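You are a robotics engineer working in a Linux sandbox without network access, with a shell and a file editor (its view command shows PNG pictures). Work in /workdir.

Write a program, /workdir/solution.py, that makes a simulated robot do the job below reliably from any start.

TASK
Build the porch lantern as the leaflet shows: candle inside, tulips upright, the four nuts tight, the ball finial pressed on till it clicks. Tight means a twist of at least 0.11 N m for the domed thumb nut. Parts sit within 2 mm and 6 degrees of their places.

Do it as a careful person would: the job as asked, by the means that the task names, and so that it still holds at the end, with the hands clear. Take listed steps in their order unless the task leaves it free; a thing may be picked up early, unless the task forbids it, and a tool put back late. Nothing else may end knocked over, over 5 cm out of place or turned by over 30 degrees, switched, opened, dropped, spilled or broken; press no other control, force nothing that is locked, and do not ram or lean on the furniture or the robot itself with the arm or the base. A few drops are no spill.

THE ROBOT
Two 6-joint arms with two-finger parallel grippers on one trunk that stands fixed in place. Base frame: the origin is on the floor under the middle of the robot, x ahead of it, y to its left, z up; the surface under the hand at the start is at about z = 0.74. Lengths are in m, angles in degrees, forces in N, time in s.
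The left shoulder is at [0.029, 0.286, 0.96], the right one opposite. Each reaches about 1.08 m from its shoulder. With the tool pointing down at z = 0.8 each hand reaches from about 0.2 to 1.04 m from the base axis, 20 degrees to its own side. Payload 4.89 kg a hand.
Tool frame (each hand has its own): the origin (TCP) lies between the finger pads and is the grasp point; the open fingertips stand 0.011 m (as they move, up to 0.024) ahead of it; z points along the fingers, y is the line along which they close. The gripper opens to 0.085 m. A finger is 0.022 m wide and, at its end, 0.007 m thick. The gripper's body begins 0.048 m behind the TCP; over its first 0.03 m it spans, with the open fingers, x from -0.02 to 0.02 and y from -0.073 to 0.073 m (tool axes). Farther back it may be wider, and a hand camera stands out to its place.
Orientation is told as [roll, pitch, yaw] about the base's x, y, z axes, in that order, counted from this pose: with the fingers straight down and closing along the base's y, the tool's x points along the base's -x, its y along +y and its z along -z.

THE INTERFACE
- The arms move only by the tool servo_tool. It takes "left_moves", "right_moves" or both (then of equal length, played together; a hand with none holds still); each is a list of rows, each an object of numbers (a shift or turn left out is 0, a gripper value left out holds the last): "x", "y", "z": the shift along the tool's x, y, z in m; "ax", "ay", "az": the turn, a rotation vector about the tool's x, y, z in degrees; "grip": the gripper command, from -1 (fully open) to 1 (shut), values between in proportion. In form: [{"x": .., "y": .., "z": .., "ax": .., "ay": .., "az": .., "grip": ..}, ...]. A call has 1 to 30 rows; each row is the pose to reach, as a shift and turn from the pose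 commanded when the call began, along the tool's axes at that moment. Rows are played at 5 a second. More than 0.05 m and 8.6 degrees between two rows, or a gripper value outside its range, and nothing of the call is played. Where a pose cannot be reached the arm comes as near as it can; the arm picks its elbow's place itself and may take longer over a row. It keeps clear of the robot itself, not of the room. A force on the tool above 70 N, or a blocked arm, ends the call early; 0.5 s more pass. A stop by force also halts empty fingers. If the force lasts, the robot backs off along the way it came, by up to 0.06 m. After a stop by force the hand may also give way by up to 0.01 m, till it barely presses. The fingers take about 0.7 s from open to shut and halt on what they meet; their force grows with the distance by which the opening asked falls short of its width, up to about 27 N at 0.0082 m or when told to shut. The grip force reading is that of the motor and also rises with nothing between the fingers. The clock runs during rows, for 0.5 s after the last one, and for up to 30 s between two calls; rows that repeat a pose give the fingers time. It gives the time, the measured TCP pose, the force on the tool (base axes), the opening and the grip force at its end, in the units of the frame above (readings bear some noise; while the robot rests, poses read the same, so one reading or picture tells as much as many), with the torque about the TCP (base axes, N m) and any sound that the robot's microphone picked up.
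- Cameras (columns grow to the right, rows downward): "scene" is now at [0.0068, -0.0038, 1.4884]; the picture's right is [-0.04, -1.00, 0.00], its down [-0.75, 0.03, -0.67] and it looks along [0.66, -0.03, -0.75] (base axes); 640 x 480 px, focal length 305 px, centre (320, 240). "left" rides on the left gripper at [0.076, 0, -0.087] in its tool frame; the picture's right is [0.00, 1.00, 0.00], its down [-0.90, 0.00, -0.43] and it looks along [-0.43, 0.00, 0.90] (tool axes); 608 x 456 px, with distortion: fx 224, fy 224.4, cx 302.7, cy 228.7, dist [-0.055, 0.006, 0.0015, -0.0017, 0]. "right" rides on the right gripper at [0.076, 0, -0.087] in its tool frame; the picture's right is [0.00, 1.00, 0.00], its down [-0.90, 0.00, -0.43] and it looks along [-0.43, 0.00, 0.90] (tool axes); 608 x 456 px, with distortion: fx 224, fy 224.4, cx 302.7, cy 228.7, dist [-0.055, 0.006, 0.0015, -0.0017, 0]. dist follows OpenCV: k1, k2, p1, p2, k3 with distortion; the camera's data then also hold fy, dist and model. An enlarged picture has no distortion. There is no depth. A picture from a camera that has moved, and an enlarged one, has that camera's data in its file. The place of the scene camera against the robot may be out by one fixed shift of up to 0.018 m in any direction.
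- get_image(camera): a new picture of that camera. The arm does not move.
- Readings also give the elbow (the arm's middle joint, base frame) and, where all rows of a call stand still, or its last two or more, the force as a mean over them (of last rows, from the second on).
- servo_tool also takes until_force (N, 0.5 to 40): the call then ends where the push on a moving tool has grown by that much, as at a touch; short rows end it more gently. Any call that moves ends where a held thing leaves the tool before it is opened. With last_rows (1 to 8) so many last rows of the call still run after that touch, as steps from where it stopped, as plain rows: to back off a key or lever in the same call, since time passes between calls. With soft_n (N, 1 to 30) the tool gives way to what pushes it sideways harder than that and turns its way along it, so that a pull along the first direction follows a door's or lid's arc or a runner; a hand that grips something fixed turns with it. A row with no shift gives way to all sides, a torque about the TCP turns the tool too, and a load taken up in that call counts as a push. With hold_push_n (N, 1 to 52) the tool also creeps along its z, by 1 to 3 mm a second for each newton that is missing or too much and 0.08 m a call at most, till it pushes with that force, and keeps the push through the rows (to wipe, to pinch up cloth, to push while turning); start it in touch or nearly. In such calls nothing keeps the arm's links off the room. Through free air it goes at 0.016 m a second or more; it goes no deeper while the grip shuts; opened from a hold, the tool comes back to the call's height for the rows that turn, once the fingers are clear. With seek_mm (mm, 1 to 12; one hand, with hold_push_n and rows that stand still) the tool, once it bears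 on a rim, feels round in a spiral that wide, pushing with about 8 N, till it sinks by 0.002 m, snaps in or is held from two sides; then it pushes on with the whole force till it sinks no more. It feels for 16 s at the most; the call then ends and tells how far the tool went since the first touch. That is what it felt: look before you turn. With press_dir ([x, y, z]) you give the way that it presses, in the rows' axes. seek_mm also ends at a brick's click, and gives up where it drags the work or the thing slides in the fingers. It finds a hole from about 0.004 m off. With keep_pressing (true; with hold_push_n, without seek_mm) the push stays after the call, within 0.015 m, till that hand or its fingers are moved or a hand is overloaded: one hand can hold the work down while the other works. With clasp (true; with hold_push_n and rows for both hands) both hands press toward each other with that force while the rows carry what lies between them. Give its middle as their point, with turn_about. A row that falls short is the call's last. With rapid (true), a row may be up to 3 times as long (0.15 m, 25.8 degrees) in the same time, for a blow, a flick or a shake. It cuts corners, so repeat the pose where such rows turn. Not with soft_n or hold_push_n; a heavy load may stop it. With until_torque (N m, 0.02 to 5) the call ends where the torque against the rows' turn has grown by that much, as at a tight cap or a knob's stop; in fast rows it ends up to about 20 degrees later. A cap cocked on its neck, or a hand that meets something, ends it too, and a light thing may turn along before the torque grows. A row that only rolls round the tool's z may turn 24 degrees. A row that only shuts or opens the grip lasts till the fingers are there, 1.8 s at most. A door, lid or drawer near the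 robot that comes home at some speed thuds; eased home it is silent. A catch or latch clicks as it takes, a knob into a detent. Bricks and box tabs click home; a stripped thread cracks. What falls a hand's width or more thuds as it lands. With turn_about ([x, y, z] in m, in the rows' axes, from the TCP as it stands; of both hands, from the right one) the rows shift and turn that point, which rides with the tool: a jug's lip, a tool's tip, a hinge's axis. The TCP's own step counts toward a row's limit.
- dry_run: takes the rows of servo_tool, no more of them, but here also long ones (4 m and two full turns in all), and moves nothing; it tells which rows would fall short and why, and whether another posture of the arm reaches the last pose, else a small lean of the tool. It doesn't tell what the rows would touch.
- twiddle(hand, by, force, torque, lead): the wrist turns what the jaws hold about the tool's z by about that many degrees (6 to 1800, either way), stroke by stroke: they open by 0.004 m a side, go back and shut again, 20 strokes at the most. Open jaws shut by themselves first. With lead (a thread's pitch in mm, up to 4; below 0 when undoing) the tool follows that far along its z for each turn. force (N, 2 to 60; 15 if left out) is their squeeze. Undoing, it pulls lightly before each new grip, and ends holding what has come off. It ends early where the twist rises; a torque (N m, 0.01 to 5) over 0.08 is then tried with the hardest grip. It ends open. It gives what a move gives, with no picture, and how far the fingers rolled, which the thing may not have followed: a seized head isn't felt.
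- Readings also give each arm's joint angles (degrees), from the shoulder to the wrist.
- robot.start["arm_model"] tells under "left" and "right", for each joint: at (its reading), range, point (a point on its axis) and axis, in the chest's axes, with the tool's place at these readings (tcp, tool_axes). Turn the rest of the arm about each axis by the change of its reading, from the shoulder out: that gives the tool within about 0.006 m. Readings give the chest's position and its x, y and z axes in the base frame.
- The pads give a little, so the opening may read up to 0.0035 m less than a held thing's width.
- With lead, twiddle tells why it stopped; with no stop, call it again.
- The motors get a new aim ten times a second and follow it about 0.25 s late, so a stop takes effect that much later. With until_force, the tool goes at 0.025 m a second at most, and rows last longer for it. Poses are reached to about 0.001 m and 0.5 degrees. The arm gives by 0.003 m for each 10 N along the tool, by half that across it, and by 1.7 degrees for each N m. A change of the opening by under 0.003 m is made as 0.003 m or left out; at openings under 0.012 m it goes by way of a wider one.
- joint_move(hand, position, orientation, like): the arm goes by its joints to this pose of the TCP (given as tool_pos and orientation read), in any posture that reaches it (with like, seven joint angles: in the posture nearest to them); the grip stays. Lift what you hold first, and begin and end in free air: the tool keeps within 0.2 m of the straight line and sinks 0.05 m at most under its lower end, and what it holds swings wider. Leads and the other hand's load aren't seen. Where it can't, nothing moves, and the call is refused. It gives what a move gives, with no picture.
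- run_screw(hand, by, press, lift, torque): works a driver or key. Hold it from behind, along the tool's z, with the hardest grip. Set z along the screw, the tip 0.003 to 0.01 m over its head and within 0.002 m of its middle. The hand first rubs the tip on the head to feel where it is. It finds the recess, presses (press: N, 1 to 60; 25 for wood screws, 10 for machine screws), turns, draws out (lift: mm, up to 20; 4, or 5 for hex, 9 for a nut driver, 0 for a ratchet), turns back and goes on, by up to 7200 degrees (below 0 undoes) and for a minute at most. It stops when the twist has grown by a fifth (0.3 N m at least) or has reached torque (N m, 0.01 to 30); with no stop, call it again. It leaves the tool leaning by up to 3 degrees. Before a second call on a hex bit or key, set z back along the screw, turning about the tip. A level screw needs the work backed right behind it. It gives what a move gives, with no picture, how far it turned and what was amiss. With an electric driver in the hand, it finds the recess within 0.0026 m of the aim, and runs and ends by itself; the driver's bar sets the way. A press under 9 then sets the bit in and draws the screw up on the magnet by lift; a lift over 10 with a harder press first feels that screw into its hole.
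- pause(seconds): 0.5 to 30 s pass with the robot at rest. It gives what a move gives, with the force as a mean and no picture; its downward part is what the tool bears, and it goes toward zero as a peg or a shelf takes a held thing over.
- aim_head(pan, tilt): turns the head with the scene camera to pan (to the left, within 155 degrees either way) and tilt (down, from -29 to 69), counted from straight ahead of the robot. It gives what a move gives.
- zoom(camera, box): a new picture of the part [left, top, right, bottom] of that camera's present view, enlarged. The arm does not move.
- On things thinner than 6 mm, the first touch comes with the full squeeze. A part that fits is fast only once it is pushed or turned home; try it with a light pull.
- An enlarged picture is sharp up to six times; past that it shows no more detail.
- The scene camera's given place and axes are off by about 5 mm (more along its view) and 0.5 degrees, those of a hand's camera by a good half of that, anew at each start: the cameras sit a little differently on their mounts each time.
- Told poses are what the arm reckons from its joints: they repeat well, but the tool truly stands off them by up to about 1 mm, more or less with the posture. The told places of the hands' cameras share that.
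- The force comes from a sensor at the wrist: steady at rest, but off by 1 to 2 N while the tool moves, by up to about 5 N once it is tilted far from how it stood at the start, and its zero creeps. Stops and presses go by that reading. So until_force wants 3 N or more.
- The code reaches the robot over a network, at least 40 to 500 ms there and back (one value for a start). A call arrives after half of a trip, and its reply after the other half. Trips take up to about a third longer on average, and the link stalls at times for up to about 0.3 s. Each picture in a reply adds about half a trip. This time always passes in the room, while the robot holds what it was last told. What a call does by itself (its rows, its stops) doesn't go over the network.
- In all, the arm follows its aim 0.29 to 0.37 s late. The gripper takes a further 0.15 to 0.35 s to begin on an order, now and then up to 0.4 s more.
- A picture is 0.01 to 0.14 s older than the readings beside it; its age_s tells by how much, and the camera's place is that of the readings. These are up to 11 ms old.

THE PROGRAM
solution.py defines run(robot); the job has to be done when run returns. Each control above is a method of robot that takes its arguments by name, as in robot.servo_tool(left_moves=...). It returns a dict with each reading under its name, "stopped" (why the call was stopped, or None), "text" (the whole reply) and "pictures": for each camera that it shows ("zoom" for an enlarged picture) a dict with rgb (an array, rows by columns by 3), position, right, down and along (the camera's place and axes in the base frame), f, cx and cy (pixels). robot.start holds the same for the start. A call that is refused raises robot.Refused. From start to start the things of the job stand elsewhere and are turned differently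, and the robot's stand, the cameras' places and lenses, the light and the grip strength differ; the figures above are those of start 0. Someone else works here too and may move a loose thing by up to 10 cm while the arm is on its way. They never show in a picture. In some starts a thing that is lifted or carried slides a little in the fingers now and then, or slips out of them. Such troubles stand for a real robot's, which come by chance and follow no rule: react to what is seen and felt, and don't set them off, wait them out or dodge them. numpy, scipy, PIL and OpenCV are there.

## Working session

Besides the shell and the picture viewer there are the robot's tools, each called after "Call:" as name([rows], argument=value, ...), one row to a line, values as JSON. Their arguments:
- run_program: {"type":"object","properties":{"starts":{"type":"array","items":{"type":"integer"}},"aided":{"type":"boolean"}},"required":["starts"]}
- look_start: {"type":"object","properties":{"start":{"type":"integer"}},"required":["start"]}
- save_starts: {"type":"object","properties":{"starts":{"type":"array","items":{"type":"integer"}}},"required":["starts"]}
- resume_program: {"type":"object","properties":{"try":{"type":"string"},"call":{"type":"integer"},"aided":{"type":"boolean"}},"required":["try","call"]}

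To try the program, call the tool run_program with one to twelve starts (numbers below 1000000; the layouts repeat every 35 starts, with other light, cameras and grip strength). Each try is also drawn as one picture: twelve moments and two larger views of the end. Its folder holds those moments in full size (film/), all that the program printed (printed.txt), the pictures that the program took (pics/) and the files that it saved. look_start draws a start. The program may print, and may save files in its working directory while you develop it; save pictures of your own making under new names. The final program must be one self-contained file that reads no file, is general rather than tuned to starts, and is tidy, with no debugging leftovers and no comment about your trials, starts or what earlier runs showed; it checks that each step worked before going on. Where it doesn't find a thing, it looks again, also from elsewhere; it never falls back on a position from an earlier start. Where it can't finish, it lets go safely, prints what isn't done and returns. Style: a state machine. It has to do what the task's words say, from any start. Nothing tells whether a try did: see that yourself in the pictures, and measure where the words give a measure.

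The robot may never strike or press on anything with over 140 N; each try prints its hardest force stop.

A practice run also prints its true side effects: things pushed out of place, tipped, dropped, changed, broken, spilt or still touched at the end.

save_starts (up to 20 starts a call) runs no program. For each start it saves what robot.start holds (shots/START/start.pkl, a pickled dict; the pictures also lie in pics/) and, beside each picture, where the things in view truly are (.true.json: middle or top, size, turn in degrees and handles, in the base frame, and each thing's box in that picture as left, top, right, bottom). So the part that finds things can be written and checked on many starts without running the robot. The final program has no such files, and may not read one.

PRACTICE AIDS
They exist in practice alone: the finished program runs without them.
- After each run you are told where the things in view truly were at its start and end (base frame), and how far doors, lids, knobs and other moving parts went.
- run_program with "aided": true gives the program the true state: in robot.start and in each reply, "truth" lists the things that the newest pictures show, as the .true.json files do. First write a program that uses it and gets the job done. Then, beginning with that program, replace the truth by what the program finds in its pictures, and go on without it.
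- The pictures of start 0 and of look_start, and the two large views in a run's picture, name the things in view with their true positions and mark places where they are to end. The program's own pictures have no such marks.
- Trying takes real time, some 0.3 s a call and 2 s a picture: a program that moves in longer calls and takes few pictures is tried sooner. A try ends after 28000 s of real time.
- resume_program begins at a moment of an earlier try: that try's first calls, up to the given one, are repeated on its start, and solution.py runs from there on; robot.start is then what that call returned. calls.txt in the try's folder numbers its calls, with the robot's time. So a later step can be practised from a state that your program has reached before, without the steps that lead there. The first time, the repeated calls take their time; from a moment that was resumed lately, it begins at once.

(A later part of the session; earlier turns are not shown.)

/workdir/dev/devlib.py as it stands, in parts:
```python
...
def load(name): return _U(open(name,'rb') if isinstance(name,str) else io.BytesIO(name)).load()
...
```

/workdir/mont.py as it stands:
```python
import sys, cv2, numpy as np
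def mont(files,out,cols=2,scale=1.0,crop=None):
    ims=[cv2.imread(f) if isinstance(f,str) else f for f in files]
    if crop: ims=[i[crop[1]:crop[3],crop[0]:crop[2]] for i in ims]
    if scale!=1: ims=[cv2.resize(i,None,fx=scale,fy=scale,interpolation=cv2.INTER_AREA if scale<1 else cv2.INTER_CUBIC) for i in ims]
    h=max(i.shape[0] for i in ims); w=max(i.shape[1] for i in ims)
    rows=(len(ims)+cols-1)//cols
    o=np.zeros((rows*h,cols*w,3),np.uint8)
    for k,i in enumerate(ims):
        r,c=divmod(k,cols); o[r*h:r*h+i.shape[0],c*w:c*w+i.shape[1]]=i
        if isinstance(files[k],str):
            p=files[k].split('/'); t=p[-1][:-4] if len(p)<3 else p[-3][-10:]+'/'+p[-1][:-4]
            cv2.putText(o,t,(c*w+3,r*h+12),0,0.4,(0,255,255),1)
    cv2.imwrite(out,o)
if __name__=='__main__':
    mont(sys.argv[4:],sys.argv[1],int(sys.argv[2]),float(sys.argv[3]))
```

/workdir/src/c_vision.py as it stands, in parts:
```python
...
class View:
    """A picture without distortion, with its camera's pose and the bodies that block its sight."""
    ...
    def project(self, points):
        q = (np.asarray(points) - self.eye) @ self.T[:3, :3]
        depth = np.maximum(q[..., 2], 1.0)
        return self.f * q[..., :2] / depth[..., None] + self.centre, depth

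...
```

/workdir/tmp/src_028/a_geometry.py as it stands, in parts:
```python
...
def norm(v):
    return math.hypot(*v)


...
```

Call:
run_program(starts=[16,10,105,107,109,110,113,118,122,124], aided=true)

```text
start 16: the program ran to its end; ended at 2078 s after 641 calls; force stops 0; side effects: none; picture: runs/032_start16/film.png
truly, at the start (base frame, m): lantern base middle [0.452, 0.073, 0.828], turned 148.0 degrees; candle holder middle [0.43, -0.316, 0.755], turned -112.0 degrees; battery candle middle [0.278, -0.214, 0.78], turned -10.0 degrees; grooved corner post middle [0.384, 0.192, 0.809], turned -88.0 degrees; tulip panel middle [0.369, -0.089, 0.807], turned -88.0 degrees; grooved corner post middle [0.464, 0.195, 0.809], turned -88.0 degrees; tulip panel middle [0.414, -0.087, 0.807], turned -88.0 degrees; grooved corner post middle [0.382, 0.252, 0.809], turned 2.0 degrees; tulip panel middle [0.459, -0.086, 0.807], turned -88.0 degrees; grooved corner post middle [0.462, 0.255, 0.809], turned 2.0 degrees; tulip panel middle [0.504, -0.084, 0.807], turned -88.0 degrees; lantern top frame middle [0.453, 0.37, 0.766], turned -88.0 degrees; lantern roof middle [0.511, -0.284, 0.78], turned 91.0 degrees; domed thumb nut middle [0.314, -0.151, 0.756], turned -94.0 degrees; domed thumb nut middle [0.521, 0.235, 0.756], turned 22.0 degrees; domed thumb nut middle [0.329, 0.254, 0.756], turned -157.0 degrees
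truly, at the end (base frame, m): lantern base middle [0.451, 0.075, 0.828], turned 147.0 degrees; grooved corner post middle [0.521, 0.091, 0.827], turned 147.0 degrees; tulip panel middle [0.494, 0.049, 0.828], turned -122.0 degrees; grooved corner post middle [0.436, 0.144, 0.827], turned -122.0 degrees; grooved corner post middle [0.467, 0.006, 0.827], turned 56.0 degrees; tulip panel middle [0.425, 0.034, 0.828], turned 148.0 degrees; grooved corner post middle [0.383, 0.06, 0.827], turned -33.0 degrees; tulip panel middle [0.41, 0.102, 0.828], turned -122.0 degrees; lantern top frame middle [0.451, 0.076, 0.892], turned -122.0 degrees; lantern roof middle [0.452, 0.076, 0.92], turned 148.0 degrees; domed thumb nut middle [0.436, 0.144, 0.907], turned -11.0 degrees; domed thumb nut middle [0.52, 0.091, 0.907], turned -7.0 degrees; domed thumb nut middle [0.382, 0.06, 0.907], turned -75.0 degrees; domed thumb nut middle [0.467, 0.006, 0.907], turned 11.0 degrees; ball finial middle [0.452, 0.076, 0.958], turned -63.0 degrees; folded red t-shirt middle [0.58, 0.585, 0.771], turned -89.0 degrees
locate: the nut is not where it was
set_down: the right arm stopped in row 23 (right hand): the held thing left the tool; the commanded pose is now the measured one
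the lantern is built

start 10: the program ran to its end; ended at 2262 s after 654 calls; force stops 0; side effects: none; picture: runs/032_start10/film.png
truly, at the start (base frame, m): lantern base middle [0.412, -0.035, 0.828], turned -14.0 degrees; candle holder middle [0.335, -0.349, 0.758], turned 148.0 degrees; battery candle middle [0.249, -0.107, 0.78], turned -71.0 degrees; grooved corner post middle [0.394, 0.069, 0.809], turned -91.0 degrees; tulip panel middle [0.364, -0.211, 0.807], turned -91.0 degrees; grooved corner post middle [0.474, 0.067, 0.809], turned -91.0 degrees; tulip panel middle [0.409, -0.211, 0.807], turned -91.0 degrees; grooved corner post middle [0.395, 0.129, 0.809], turned -1.0 degrees; tulip panel middle [0.454, -0.212, 0.807], turned -91.0 degrees; grooved corner post middle [0.475, 0.127, 0.809], turned -1.0 degrees; tulip panel middle [0.499, -0.213, 0.807], turned -91.0 degrees; lantern top frame middle [0.473, 0.242, 0.766], turned -91.0 degrees; lantern roof middle [0.551, -0.424, 0.779], turned 135.0 degrees; domed thumb nut middle [0.298, 0.2, 0.756], turned -85.0 degrees; domed thumb nut middle [0.257, 0.084, 0.756], turned -16.0 degrees; domed thumb nut middle [0.35, 0.27, 0.756], turned -172.0 degrees
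truly, at the end (base frame, m): lantern base middle [0.411, -0.036, 0.828], turned -14.0 degrees; grooved corner post middle [0.471, 0.001, 0.827], turned 166.0 degrees; tulip panel middle [0.459, -0.048, 0.828], turned -104.0 degrees; grooved corner post middle [0.35, -0.071, 0.827], turned -14.0 degrees; tulip panel middle [0.423, 0.013, 0.828], turned 166.0 degrees; grooved corner post middle [0.447, -0.096, 0.827], turned 75.0 degrees; tulip panel middle [0.398, -0.084, 0.828], turned 166.0 degrees; grooved corner post middle [0.375, 0.025, 0.827], turned -104.0 degrees; tulip panel middle [0.362, -0.023, 0.828], turned -105.0 degrees; lantern top frame middle [0.41, -0.036, 0.892], turned -104.0 degrees; lantern roof middle [0.411, -0.035, 0.92], turned 166.0 degrees; domed thumb nut middle [0.35, -0.072, 0.907], turned -107.0 degrees; domed thumb nut middle [0.447, -0.097, 0.907], turned 15.0 degrees; domed thumb nut middle [0.472, 0.0, 0.907], turned -26.0 degrees; domed thumb nut middle [0.375, 0.025, 0.907], turned 102.0 degrees; ball finial middle [0.411, -0.035, 0.958], turned -8.0 degrees
locate: the nut is not where it was
the lantern is built

start 105: the program ran to its end; ended at 2036 s after 622 calls; force stops 0; side effects: none; picture: runs/032_start105/film.png
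truly, at the start (base frame, m): lantern base middle [0.615, -0.006, 0.828], turned 87.0 degrees; candle holder middle [0.538, -0.294, 0.758], turned 125.0 degrees; battery candle middle [0.508, 0.048, 0.78], turned -19.0 degrees; grooved corner post middle [0.645, 0.13, 0.809], turned -90.0 degrees; tulip panel middle [0.62, -0.15, 0.807], turned -90.0 degrees; grooved corner post middle [0.725, 0.13, 0.809], turned -90.0 degrees; tulip panel middle [0.665, -0.15, 0.807], turned -90.0 degrees; grooved corner post middle [0.645, 0.19, 0.809], turned 0.0 degrees; tulip panel middle [0.71, -0.15, 0.807], turned -90.0 degrees; grooved corner post middle [0.725, 0.19, 0.809], turned 0.0 degrees; tulip panel middle [0.755, -0.15, 0.807], turned -90.0 degrees; lantern top frame middle [0.72, 0.305, 0.766], turned -90.0 degrees; lantern roof middle [0.634, -0.362, 0.78], turned 102.0 degrees; domed thumb nut middle [0.496, -0.214, 0.756], turned -44.0 degrees; domed thumb nut middle [0.657, 0.09, 0.756], turned -88.0 degrees; domed thumb nut middle [0.578, 0.288, 0.756], turned 61.0 degrees
truly, at the end (base frame, m): lantern base middle [0.615, -0.006, 0.828], turned 87.0 degrees; candle holder middle [0.615, -0.006, 0.776], turned 137.0 degrees; battery candle middle [0.615, -0.006, 0.801], turned 8.0 degrees; grooved corner post middle [0.668, 0.041, 0.827], turned 179.0 degrees; tulip panel middle [0.666, -0.009, 0.828], turned -93.0 degrees; grooved corner post middle [0.568, 0.046, 0.827], turned -93.0 degrees; tulip panel middle [0.618, 0.043, 0.828], turned 177.0 degrees; grooved corner post middle [0.663, -0.059, 0.827], turned 87.0 degrees; tulip panel middle [0.613, -0.057, 0.828], turned 177.0 degrees; grooved corner post middle [0.563, -0.054, 0.827], turned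 -3.0 degrees; tulip panel middle [0.566, -0.004, 0.828], turned -93.0 degrees; lantern top frame middle [0.615, -0.006, 0.892], turned -93.0 degrees; lantern roof middle [0.616, -0.006, 0.92], turned 177.0 degrees; domed thumb nut middle [0.563, -0.053, 0.907], turned -64.0 degrees; domed thumb nut middle [0.568, 0.046, 0.907], turned -48.0 degrees; domed thumb nut middle [0.663, -0.059, 0.907], turned 12.0 degrees
locate: the nut is not where it was
set_down: the left arm stopped in row 6 (left hand): the held thing left the tool; the commanded pose is now the measured one
the lantern is built

start 107: the program ran to its end; ended at 2049 s after 631 calls; force stops 0; side effects: none; picture: runs/032_start107/film.png
truly, at the start (base frame, m): lantern base middle [0.388, -0.053, 0.828], turned -19.0 degrees; candle holder middle [0.399, -0.377, 0.758], turned 57.0 degrees; battery candle middle [0.289, -0.242, 0.78], turned 161.0 degrees; grooved corner post middle [0.444, 0.078, 0.809], turned -90.0 degrees; tulip panel middle [0.417, -0.202, 0.807], turned -90.0 degrees; grooved corner post middle [0.524, 0.077, 0.809], turned -90.0 degrees; tulip panel middle [0.462, -0.202, 0.807], turned -90.0 degrees; grooved corner post middle [0.444, 0.138, 0.809], turned 0.0 degrees; tulip panel middle [0.507, -0.203, 0.807], turned -90.0 degrees; grooved corner post middle [0.524, 0.137, 0.809], turned 0.0 degrees; tulip panel middle [0.552, -0.203, 0.807], turned -90.0 degrees; lantern top frame middle [0.52, 0.252, 0.766], turned -90.0 degrees; lantern roof middle [0.58, -0.361, 0.78], turned -13.0 degrees; domed thumb nut middle [0.296, 0.272, 0.756], turned 41.0 degrees; domed thumb nut middle [0.389, 0.071, 0.756], turned -14.0 degrees; domed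 thumb nut middle [0.613, 0.214, 0.748], turned 153.0 degrees
truly, at the end (base frame, m): lantern base middle [0.389, -0.051, 0.828], turned -18.0 degrees; candle holder middle [0.389, -0.051, 0.776], turned 129.0 degrees; battery candle middle [0.389, -0.051, 0.801], turned -157.0 degrees; grooved corner post middle [0.452, -0.019, 0.827], turned 162.0 degrees; tulip panel middle [0.436, -0.066, 0.828], turned -108.0 degrees; grooved corner post middle [0.357, 0.012, 0.827], turned -108.0 degrees; tulip panel middle [0.404, -0.003, 0.828], turned 162.0 degrees; grooved corner post middle [0.421, -0.114, 0.827], turned 71.0 degrees; tulip panel middle [0.373, -0.098, 0.828], turned 162.0 degrees; grooved corner post middle [0.326, -0.083, 0.827], turned -17.0 degrees; tulip panel middle [0.341, -0.035, 0.828], turned -108.0 degrees; lantern top frame middle [0.389, -0.051, 0.892], turned -108.0 degrees; lantern roof middle [0.389, -0.051, 0.92], turned 72.0 degrees; domed thumb nut middle [0.452, -0.019, 0.907], turned -75.0 degrees; domed thumb nut middle [0.421, -0.114, 0.907], turned -60.0 degrees; domed thumb nut middle [0.326, -0.083, 0.907], turned -33.0 degrees
the lantern is built

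start 109: the program ran to its end; ended at 2341 s after 630 calls; force stops 0; side effects: none; picture: runs/032_start109/film.png
truly, at the start (base frame, m): lantern base middle [0.552, -0.043, 0.828], turned 80.0 degrees; candle holder middle [0.658, -0.382, 0.755], turned 162.0 degrees; battery candle middle [0.382, -0.283, 0.78], turned -175.0 degrees; grooved corner post middle [0.488, 0.095, 0.809], turned -90.0 degrees; tulip panel middle [0.464, -0.185, 0.807], turned -90.0 degrees; grooved corner post middle [0.568, 0.096, 0.809], turned -90.0 degrees; tulip panel middle [0.509, -0.185, 0.807], turned -90.0 degrees; grooved corner post middle [0.488, 0.155, 0.809], turned 0.0 degrees; tulip panel middle [0.554, -0.184, 0.807], turned -90.0 degrees; grooved corner post middle [0.568, 0.156, 0.809], turned 0.0 degrees; tulip panel middle [0.599, -0.184, 0.807], turned -90.0 degrees; lantern top frame middle [0.563, 0.271, 0.766], turned -90.0 degrees; lantern roof middle [0.566, -0.347, 0.78], turned 19.0 degrees; domed thumb nut middle [0.388, 0.288, 0.756], turned -82.0 degrees; domed thumb nut middle [0.383, 0.047, 0.756], turned -127.0 degrees; domed thumb nut middle [0.614, 0.062, 0.756], turned 90.0 degrees
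truly, at the end (base frame, m): lantern base middle [0.552, -0.042, 0.828], turned 79.0 degrees; candle holder middle [0.552, -0.041, 0.776], turned 170.0 degrees; battery candle middle [0.552, -0.042, 0.801], turned -171.0 degrees; grooved corner post middle [0.61, -0.003, 0.827], turned 169.0 degrees; tulip panel middle [0.6, -0.052, 0.828], turned -101.0 degrees; grooved corner post middle [0.512, 0.017, 0.827], turned -102.0 degrees; tulip panel middle [0.562, 0.007, 0.828], turned 169.0 degrees; grooved corner post middle [0.591, -0.1, 0.827], turned 78.0 degrees; tulip panel middle [0.542, -0.09, 0.828], turned 169.0 degrees; grooved corner post middle [0.493, -0.081, 0.827], turned -11.0 degrees; tulip panel middle [0.502, -0.032, 0.828], turned -101.0 degrees; lantern top frame middle [0.551, -0.042, 0.892], turned -101.0 degrees; lantern roof middle [0.551, -0.042, 0.92], turned 79.0 degrees; domed thumb nut middle [0.493, -0.081, 0.907], turned -89.0 degrees; domed thumb nut middle [0.512, 0.017, 0.907], turned 64.0 degrees; domed thumb nut middle [0.591, -0.1, 0.907], turned 174.0 degrees
the lantern is built

start 110: the program ran to its end; ended at 2069 s after 607 calls; force stops 0; side effects: none; picture: runs/032_start110/film.png
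truly, at the start (base frame, m): lantern base middle [0.775, 0.046, 0.828], turned -76.0 degrees; candle holder middle [0.716, -0.328, 0.758], turned -20.0 degrees; battery candle middle [0.54, -0.221, 0.78], turned -30.0 degrees; grooved corner post middle [0.698, 0.17, 0.809], turned -91.0 degrees; tulip panel middle [0.67, -0.11, 0.807], turned -91.0 degrees; grooved corner post middle [0.778, 0.169, 0.809], turned -91.0 degrees; tulip panel middle [0.715, -0.11, 0.807], turned -91.0 degrees; grooved corner post middle [0.699, 0.23, 0.809], turned -1.0 degrees; tulip panel middle [0.76, -0.111, 0.807], turned -91.0 degrees; grooved corner post middle [0.779, 0.229, 0.809], turned -1.0 degrees; tulip panel middle [0.805, -0.112, 0.807], turned -91.0 degrees; lantern top frame middle [0.775, 0.344, 0.766], turned -91.0 degrees; lantern roof middle [0.783, -0.246, 0.78], turned -91.0 degrees; domed thumb nut middle [0.576, 0.319, 0.756], turned -45.0 degrees; domed thumb nut middle [0.64, 0.145, 0.756], turned -51.0 degrees; domed thumb nut middle [0.683, 0.353, 0.756], turned 129.0 degrees
truly, at the end (base frame, m): lantern base middle [0.776, 0.047, 0.828], turned -77.0 degrees; candle holder middle [0.775, 0.047, 0.776], turned 8.0 degrees; battery candle middle [0.776, 0.047, 0.801], turned -18.0 degrees; grooved corner post middle [0.813, 0.106, 0.827], turned -167.0 degrees; tulip panel middle [0.824, 0.058, 0.828], turned -77.0 degrees; grooved corner post middle [0.715, 0.084, 0.827], turned -78.0 degrees; tulip panel middle [0.764, 0.095, 0.828], turned 13.0 degrees; grooved corner post middle [0.835, 0.009, 0.827], turned 103.0 degrees; tulip panel middle [0.787, -0.003, 0.828], turned -167.0 degrees; grooved corner post middle [0.738, -0.013, 0.827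], turned 13.0 degrees; tulip panel middle [0.726, 0.036, 0.828], turned -77.0 degrees; lantern top frame middle [0.775, 0.046, 0.892], turned -77.0 degrees; lantern roof middle [0.775, 0.047, 0.92], turned -77.0 degrees; domed thumb nut middle [0.835, 0.009, 0.907], turned -13.0 degrees; domed thumb nut middle [0.738, -0.013, 0.907], turned -61.0 degrees; domed thumb nut middle [0.813, 0.107, 0.907], turned -58.0 degrees
set_down: the left arm stopped in row 16 (left hand): the held thing left the tool; the commanded pose is now the measured one
locate: the roof is not where it was
lift: the right arm stopped in row 4 (right hand): the held thing left the tool; the commanded pose is now the measured one
the lantern is built

start 113: the program ran to its end; ended at 2207 s after 693 calls; force stops 0; side effects: none; picture: runs/032_start113/film.png
truly, at the start (base frame, m): lantern base middle [0.521, -0.066, 0.828], turned -164.0 degrees; candle holder middle [0.438, -0.334, 0.758], turned -55.0 degrees; battery candle middle [0.373, -0.257, 0.78], turned -34.0 degrees; grooved corner post middle [0.49, 0.069, 0.809], turned -90.0 degrees; tulip panel middle [0.465, -0.211, 0.807], turned -90.0 degrees; grooved corner post middle [0.57, 0.069, 0.809], turned -90.0 degrees; tulip panel middle [0.51, -0.211, 0.807], turned -90.0 degrees; grooved corner post middle [0.49, 0.129, 0.809], turned 0.0 degrees; tulip panel middle [0.555, -0.211, 0.807], turned -90.0 degrees; grooved corner post middle [0.57, 0.129, 0.809], turned 0.0 degrees; tulip panel middle [0.6, -0.211, 0.807], turned -90.0 degrees; lantern top frame middle [0.564, 0.244, 0.766], turned -90.0 degrees; lantern roof middle [0.555, -0.389, 0.78], turned -104.0 degrees; domed thumb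 nut middle [0.365, -0.044, 0.756], turned -14.0 degrees; domed thumb nut middle [0.36, 0.269, 0.756], turned 2.0 degrees; domed thumb nut middle [0.337, 0.227, 0.756], turned -85.0 degrees
truly, at the end (base frame, m): lantern base middle [0.522, -0.068, 0.828], turned -165.0 degrees; candle holder middle [0.522, -0.068, 0.776], turned -10.0 degrees; battery candle middle [0.523, -0.068, 0.801], turned -16.0 degrees; grooved corner post middle [0.557, -0.006, 0.827], turned -164.0 degrees; tulip panel middle [0.571, -0.054, 0.828], turned -75.0 degrees; grooved corner post middle [0.461, -0.033, 0.827], turned -75.0 degrees; tulip panel middle [0.536, -0.116, 0.828], turned -165.0 degrees; grooved corner post middle [0.584, -0.103, 0.827], turned 105.0 degrees; tulip panel middle [0.509, -0.019, 0.828], turned -164.0 degrees; grooved corner post middle [0.488, -0.129, 0.827], turned 15.0 degrees; tulip panel middle [0.474, -0.081, 0.828], turned -74.0 degrees; lantern top frame middle [0.522, -0.068, 0.892], turned -74.0 degrees; lantern roof middle [0.522, -0.068, 0.92], turned -75.0 degrees; domed thumb nut middle [0.557, -0.006, 0.907], turned -76.0 degrees; domed thumb nut middle [0.488, -0.129, 0.907], turned -11.0 degrees; domed thumb nut middle [0.461, -0.033, 0.907], turned -61.0 degrees
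locate: the candle is not where it was
lift: the right arm stopped in row 4 (right hand): the held thing left the tool; the commanded pose is now the measured one
the lantern is built

start 118: the program ran to its end; ended at 2359 s after 644 calls; force stops 0; side effects: none; picture: runs/032_start118/film.png
truly, at the start (base frame, m): lantern base middle [0.421, -0.051, 0.828], turned -114.0 degrees; candle holder middle [0.402, -0.434, 0.757], turned 3.0 degrees; battery candle middle [0.278, -0.267, 0.78], turned -5.0 degrees; grooved corner post middle [0.396, 0.07, 0.809], turned -91.0 degrees; tulip panel middle [0.367, -0.209, 0.807], turned -91.0 degrees; grooved corner post middle [0.476, 0.069, 0.809], turned -91.0 degrees; tulip panel middle [0.412, -0.21, 0.807], turned -91.0 degrees; grooved corner post middle [0.396, 0.13, 0.809], turned -1.0 degrees; tulip panel middle [0.457, -0.211, 0.807], turned -91.0 degrees; grooved corner post middle [0.476, 0.129, 0.809], turned -1.0 degrees; tulip panel middle [0.502, -0.211, 0.807], turned -91.0 degrees; lantern top frame middle [0.473, 0.244, 0.766], turned -91.0 degrees; lantern roof middle [0.533, -0.423, 0.78], turned 33.0 degrees; domed thumb nut middle [0.282, 0.038, 0.756], turned 73.0 degrees; domed thumb nut middle [0.246, 0.203, 0.756], turned 24.0 degrees; domed thumb nut middle [0.344, 0.185, 0.756], turned 60.0 degrees
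truly, at the end (base frame, m): lantern base middle [0.421, -0.051, 0.828], turned -113.0 degrees; candle holder middle [0.422, -0.05, 0.776], turned 100.0 degrees; grooved corner post middle [0.487, -0.024, 0.827], turned 157.0 degrees; tulip panel middle [0.468, -0.07, 0.828], turned -113.0 degrees; grooved corner post middle [0.394, 0.015, 0.827], turned -113.0 degrees; tulip panel middle [0.441, -0.004, 0.828], turned 158.0 degrees; grooved corner post middle [0.448, -0.116, 0.827], turned 68.0 degrees; tulip panel middle [0.402, -0.097, 0.828], turned 158.0 degrees; grooved corner post middle [0.356, -0.078, 0.827], turned -22.0 degrees; tulip panel middle [0.374, -0.031, 0.828], turned -112.0 degrees; lantern top frame middle [0.421, -0.05, 0.892], turned -112.0 degrees; lantern roof middle [0.421, -0.05, 0.92], turned 68.0 degrees; domed thumb nut middle [0.448, -0.116, 0.907], turned -133.0 degrees; domed thumb nut middle [0.394, 0.015, 0.907], turned -17.0 degrees; domed thumb nut middle [0.487, -0.024, 0.907], turned -84.0 degrees; domed thumb nut middle [0.356, -0.078, 0.907], turned -48.0 degrees
the lantern is built

start 122: the program ran to its end; ended at 2129 s after 695 calls; force stops 0; side effects: none; picture: runs/032_start122/film.png
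truly, at the start (base frame, m): lantern base middle [0.635, -0.029, 0.828], turned -90.0 degrees; candle holder middle [0.579, -0.39, 0.758], turned 93.0 degrees; battery candle middle [0.45, 0.005, 0.78], turned 19.0 degrees; grooved corner post middle [0.594, 0.091, 0.809], turned -90.0 degrees; tulip panel middle [0.571, -0.19, 0.807], turned -90.0 degrees; grooved corner post middle [0.674, 0.091, 0.809], turned -90.0 degrees; tulip panel middle [0.616, -0.189, 0.807], turned -90.0 degrees; grooved corner post middle [0.594, 0.151, 0.809], turned 0.0 degrees; tulip panel middle [0.661, -0.189, 0.807], turned -90.0 degrees; grooved corner post middle [0.674, 0.151, 0.809], turned 0.0 degrees; tulip panel middle [0.706, -0.189, 0.807], turned -90.0 degrees; lantern top frame middle [0.668, 0.266, 0.766], turned -90.0 degrees; lantern roof middle [0.695, -0.391, 0.78], turned 27.0 degrees; domed thumb nut middle [0.512, 0.13, 0.756], turned -43.0 degrees; domed thumb nut middle [0.444, -0.08, 0.756], turned -83.0 degrees; domed thumb nut middle [0.553, 0.234, 0.756], turned -169.0 degrees
truly, at the end (base frame, m): lantern base middle [0.633, -0.029, 0.828], turned -91.0 degrees; candle holder middle [0.633, -0.029, 0.776], turned 120.0 degrees; battery candle middle [0.633, -0.029, 0.801], turned 32.0 degrees; grooved corner post middle [0.684, 0.02, 0.827], turned 178.0 degrees; tulip panel middle [0.684, -0.03, 0.828], turned -91.0 degrees; grooved corner post middle [0.584, 0.022, 0.827], turned -91.0 degrees; tulip panel middle [0.632, -0.079, 0.828], turned 179.0 degrees; grooved corner post middle [0.682, -0.08, 0.827], turned 88.0 degrees; tulip panel middle [0.634, 0.021, 0.828], turned 179.0 degrees; grooved corner post middle [0.582, -0.078, 0.827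], turned -1.0 degrees; tulip panel middle [0.582, -0.028, 0.828], turned -91.0 degrees; lantern top frame middle [0.633, -0.029, 0.892], turned -91.0 degrees; lantern roof middle [0.632, -0.029, 0.92], turned 89.0 degrees; domed thumb nut middle [0.682, -0.08, 0.907], turned -63.0 degrees; domed thumb nut middle [0.582, -0.078, 0.907], turned 99.0 degrees; domed thumb nut middle [0.584, 0.022, 0.907], turned -64.0 degrees
carry: the right arm stopped in row 11 (right hand): the held thing left the tool; the commanded pose is now the measured one
locate: the nut is not where it was
lift: the right arm stopped in row 4 (right hand): the held thing left the tool; the commanded pose is now the measured one
the lantern is built

start 124: the program ran to its end; ended at 2047 s after 593 calls; force stops 0; side effects: none; picture: runs/032_start124/film.png
truly, at the start (base frame, m): lantern base middle [0.41, 0.065, 0.828], turned 90.0 degrees; candle holder middle [0.478, -0.317, 0.758], turned 120.0 degrees; battery candle middle [0.217, -0.078, 0.775], turned 41.0 degrees; grooved corner post middle [0.395, 0.18, 0.809], turned -90.0 degrees; tulip panel middle [0.37, -0.1, 0.807], turned -90.0 degrees; grooved corner post middle [0.475, 0.18, 0.809], turned -90.0 degrees; tulip panel middle [0.415, -0.1, 0.807], turned -90.0 degrees; grooved corner post middle [0.395, 0.24, 0.809], turned 0.0 degrees; tulip panel middle [0.46, -0.1, 0.807], turned -90.0 degrees; grooved corner post middle [0.475, 0.24, 0.809], turned 0.0 degrees; tulip panel middle [0.505, -0.1, 0.807], turned -90.0 degrees; lantern top frame middle [0.47, 0.355, 0.766], turned -90.0 degrees; lantern roof middle [0.345, -0.288, 0.78], turned -13.0 degrees; domed thumb nut middle [0.298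, 0.371, 0.756], turned -39.0 degrees; domed thumb nut middle [0.269, 0.176, 0.756], turned 148.0 degrees; domed thumb nut middle [0.53, 0.157, 0.756], turned -126.0 degrees
truly, at the end (base frame, m): lantern base middle [0.41, 0.065, 0.828], turned 89.0 degrees; candle holder middle [0.409, 0.066, 0.776], turned 134.0 degrees; grooved corner post middle [0.461, 0.114, 0.827], turned 179.0 degrees; tulip panel middle [0.46, 0.065, 0.828], turned -91.0 degrees; grooved corner post middle [0.359, 0.016, 0.827], turned -2.0 degrees; tulip panel middle [0.411, 0.115, 0.828], turned 179.0 degrees; grooved corner post middle [0.459, 0.014, 0.827], turned 90.0 degrees; tulip panel middle [0.409, 0.015, 0.828], turned 179.0 degrees; grooved corner post middle [0.361, 0.116, 0.827], turned -91.0 degrees; tulip panel middle [0.36, 0.066, 0.828], turned -91.0 degrees; lantern top frame middle [0.409, 0.065, 0.892], turned -91.0 degrees; lantern roof middle [0.41, 0.066, 0.92], turned -1.0 degrees; domed thumb nut middle [0.36, 0.116, 0.907], turned 15.0 degrees; domed thumb nut middle [0.459, 0.015, 0.907], turned -158.0 degrees; domed thumb nut middle [0.46, 0.115, 0.907], turned 44.0 degrees; domed thumb nut middle [0.359, 0.016, 0.907], turned -151.0 degrees
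the lantern is built
```

```bash
cd /workdir; cp -r src tmp/src_032; echo torques; cat runs/03[02]*/log.txt | grep "the nut stands" | awk '{print $5}' | sort | uniq -c | tr '\n' ';'; echo; cat runs/03[02]*/log.txt | grep EXTRA | sed 's/[0-9.]\+/N/g' | cut -c1-140 | sort | uniq -c | sort -rn | head; for d in runs/032*; do echo $d $(grep -c "snap" $d/log.txt) $(grep -c "] push_home" $d/log.txt) $(grep -c "] missed" $d/log.txt) $(grep -c "] ease_off" $d/log.txt) $(grep "cast" $d/log.txt | cut -c9- | tr '\n' ' '); done
cd dev; cat > t_tul.py <<'E'
from off import *
ims=[]
for n in range(25):
    st=pickle.load(open(f'/workdir/shots/{n}/start.pkl','rb')); v=View(st['pictures']['scene'])
    tr=json.load(open(glob.glob(f'/workdir/shots/{n}/**/*scene*.true.json',recursive=True)[0]))
    tr=tr if isinstance(tr,list) else tr.get('things',tr)
    c=np.mean([t['centre'] for t in tr if 'panel' in t['name']],axis=0)*1000
    p=v.project(c)[0].astype(int); s=int(v.f*105/norm(v.eye-c))
    im=v.rgb[p[1]-s:p[1]+s,p[0]-int(s*.7):p[0]+int(s*.7),::-1]
    im=cv2.resize(im,(170,240),interpolation=cv2.INTER_CUBIC); ims.append(cv2.normalize(im,None,0,300,cv2.NORM_MINMAX))
ims+= [0*ims[0]]*2
cv2.imwrite('/workdir/tmp/m.png',np.vstack([np.hstack(ims[k:k+9]) for k in (0,9,18)]))
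E
python3 t_tul.py
```

```text
torques
      3 0.14;     13 0.15;     15 0.16;     11 0.17;     14 0.18;      3 0.19;      4 0.20;      5 0.21;      4 0.22;      4 0.23;
     19   N EXTRA servo_tool {'heard': 'snap'}
      3   N EXTRA servo_tool {'heard': 'thud'}
runs/032_start10 1 0 2 0 left [ 0. -0.79 -1.25] right [ 0. -3.71 -0.44]
runs/032_start105 1 0 1 0 left [ 0. -1.98 1.68] right [ 0. 6.66 -1.31]
runs/032_start107 1 0 0 0 left [ 0. -1.47 -0.7 ] right [ 0. -4.79 0.25]
runs/032_start109 1 0 0 0 left [ 0. 5.77 -1.71] right [ 0. -1.19 0.17]
runs/032_start110 2 1 0 0 left [0. 1.95 0.64] right [ 0. 6.86 -2.14]
runs/032_start113 1 0 2 0 left [0. 2.19 1.44] right [0. 0.98 0.19]
runs/032_start118 1 0 1 0 left [0. 1.82 0.54] right [ 0. 12.81 -1.97]
runs/032_start122 1 0 1 0 left [ 0. -1.25 2. ] right [0. 5.06 0.3 ]
runs/032_start124 1 0 0 0 left [ 0. 1.77 -1.05] right [ 0. 2.96 -0.69]
runs/032_start16 2 1 1 0 left [ 0. -1.64 0.31] right [ 0. 12.94 -3.65]
```

View /workdir/tmp/m.png

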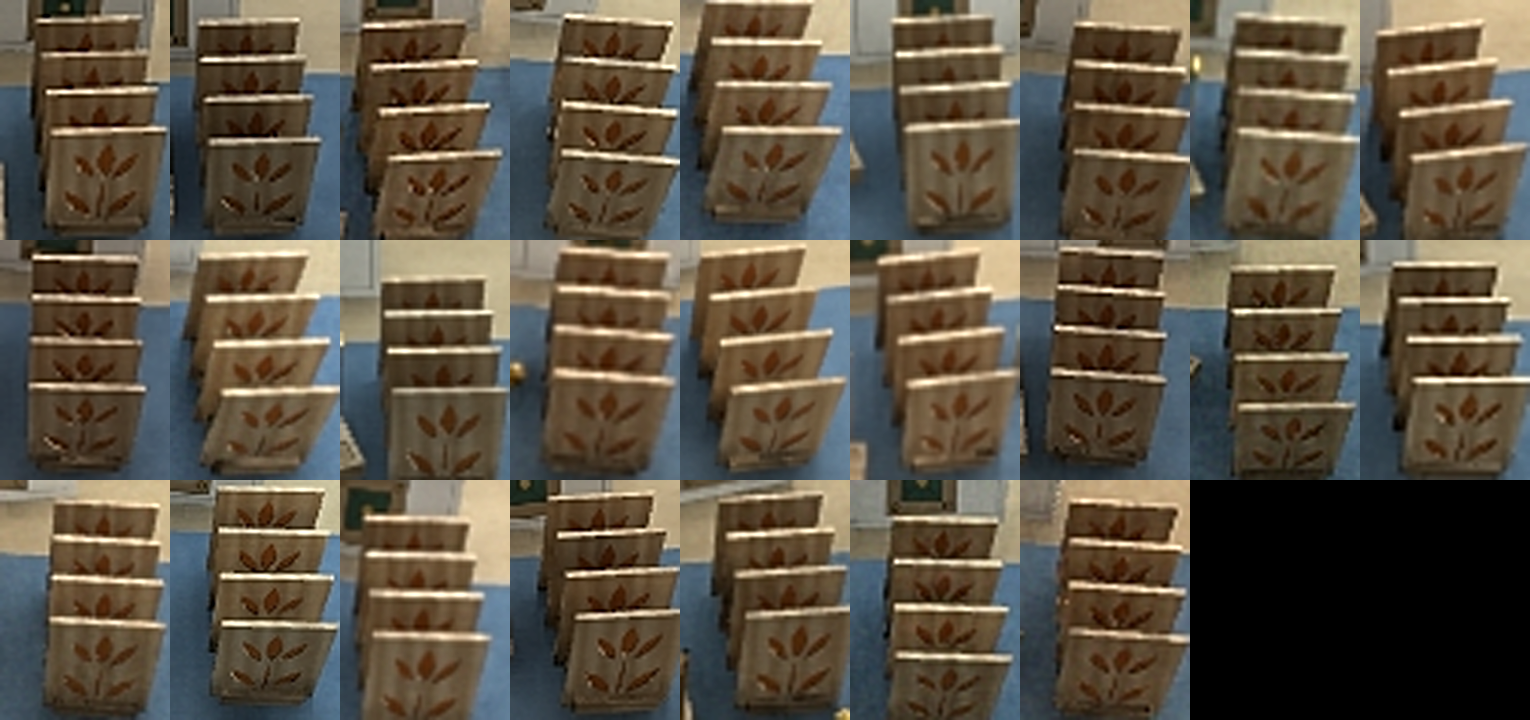

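```bash
cd /workdir; cat build.sh; wc -l src/*; diff -r src tmp/src_032 && echo same
```

```text
#!/bin/bash
# build.sh [dev driver]: joins src (and a dev driver) into solution.py
cd /workdir; python3 - "$@" <<'P'
import sys,glob
parts=[open(f).read().strip('\n') for f in sorted(glob.glob('src/*.py'))+sys.argv[1:]]
open('solution.py','w').write('\n\n\n'.join(parts)+'\n')
P
python3 -c "import ast;ast.parse(open('/workdir/solution.py').read())"
    15 src/0_head.py
   158 src/a_geometry.py
   229 src/b_shapes.py
   372 src/c_vision.py
   353 src/d_arm.py
   376 src/e_bench.py
   221 src/f_station.py
   231 src/g_plan.py
   480 src/h_job.py
  2435 total
same
```

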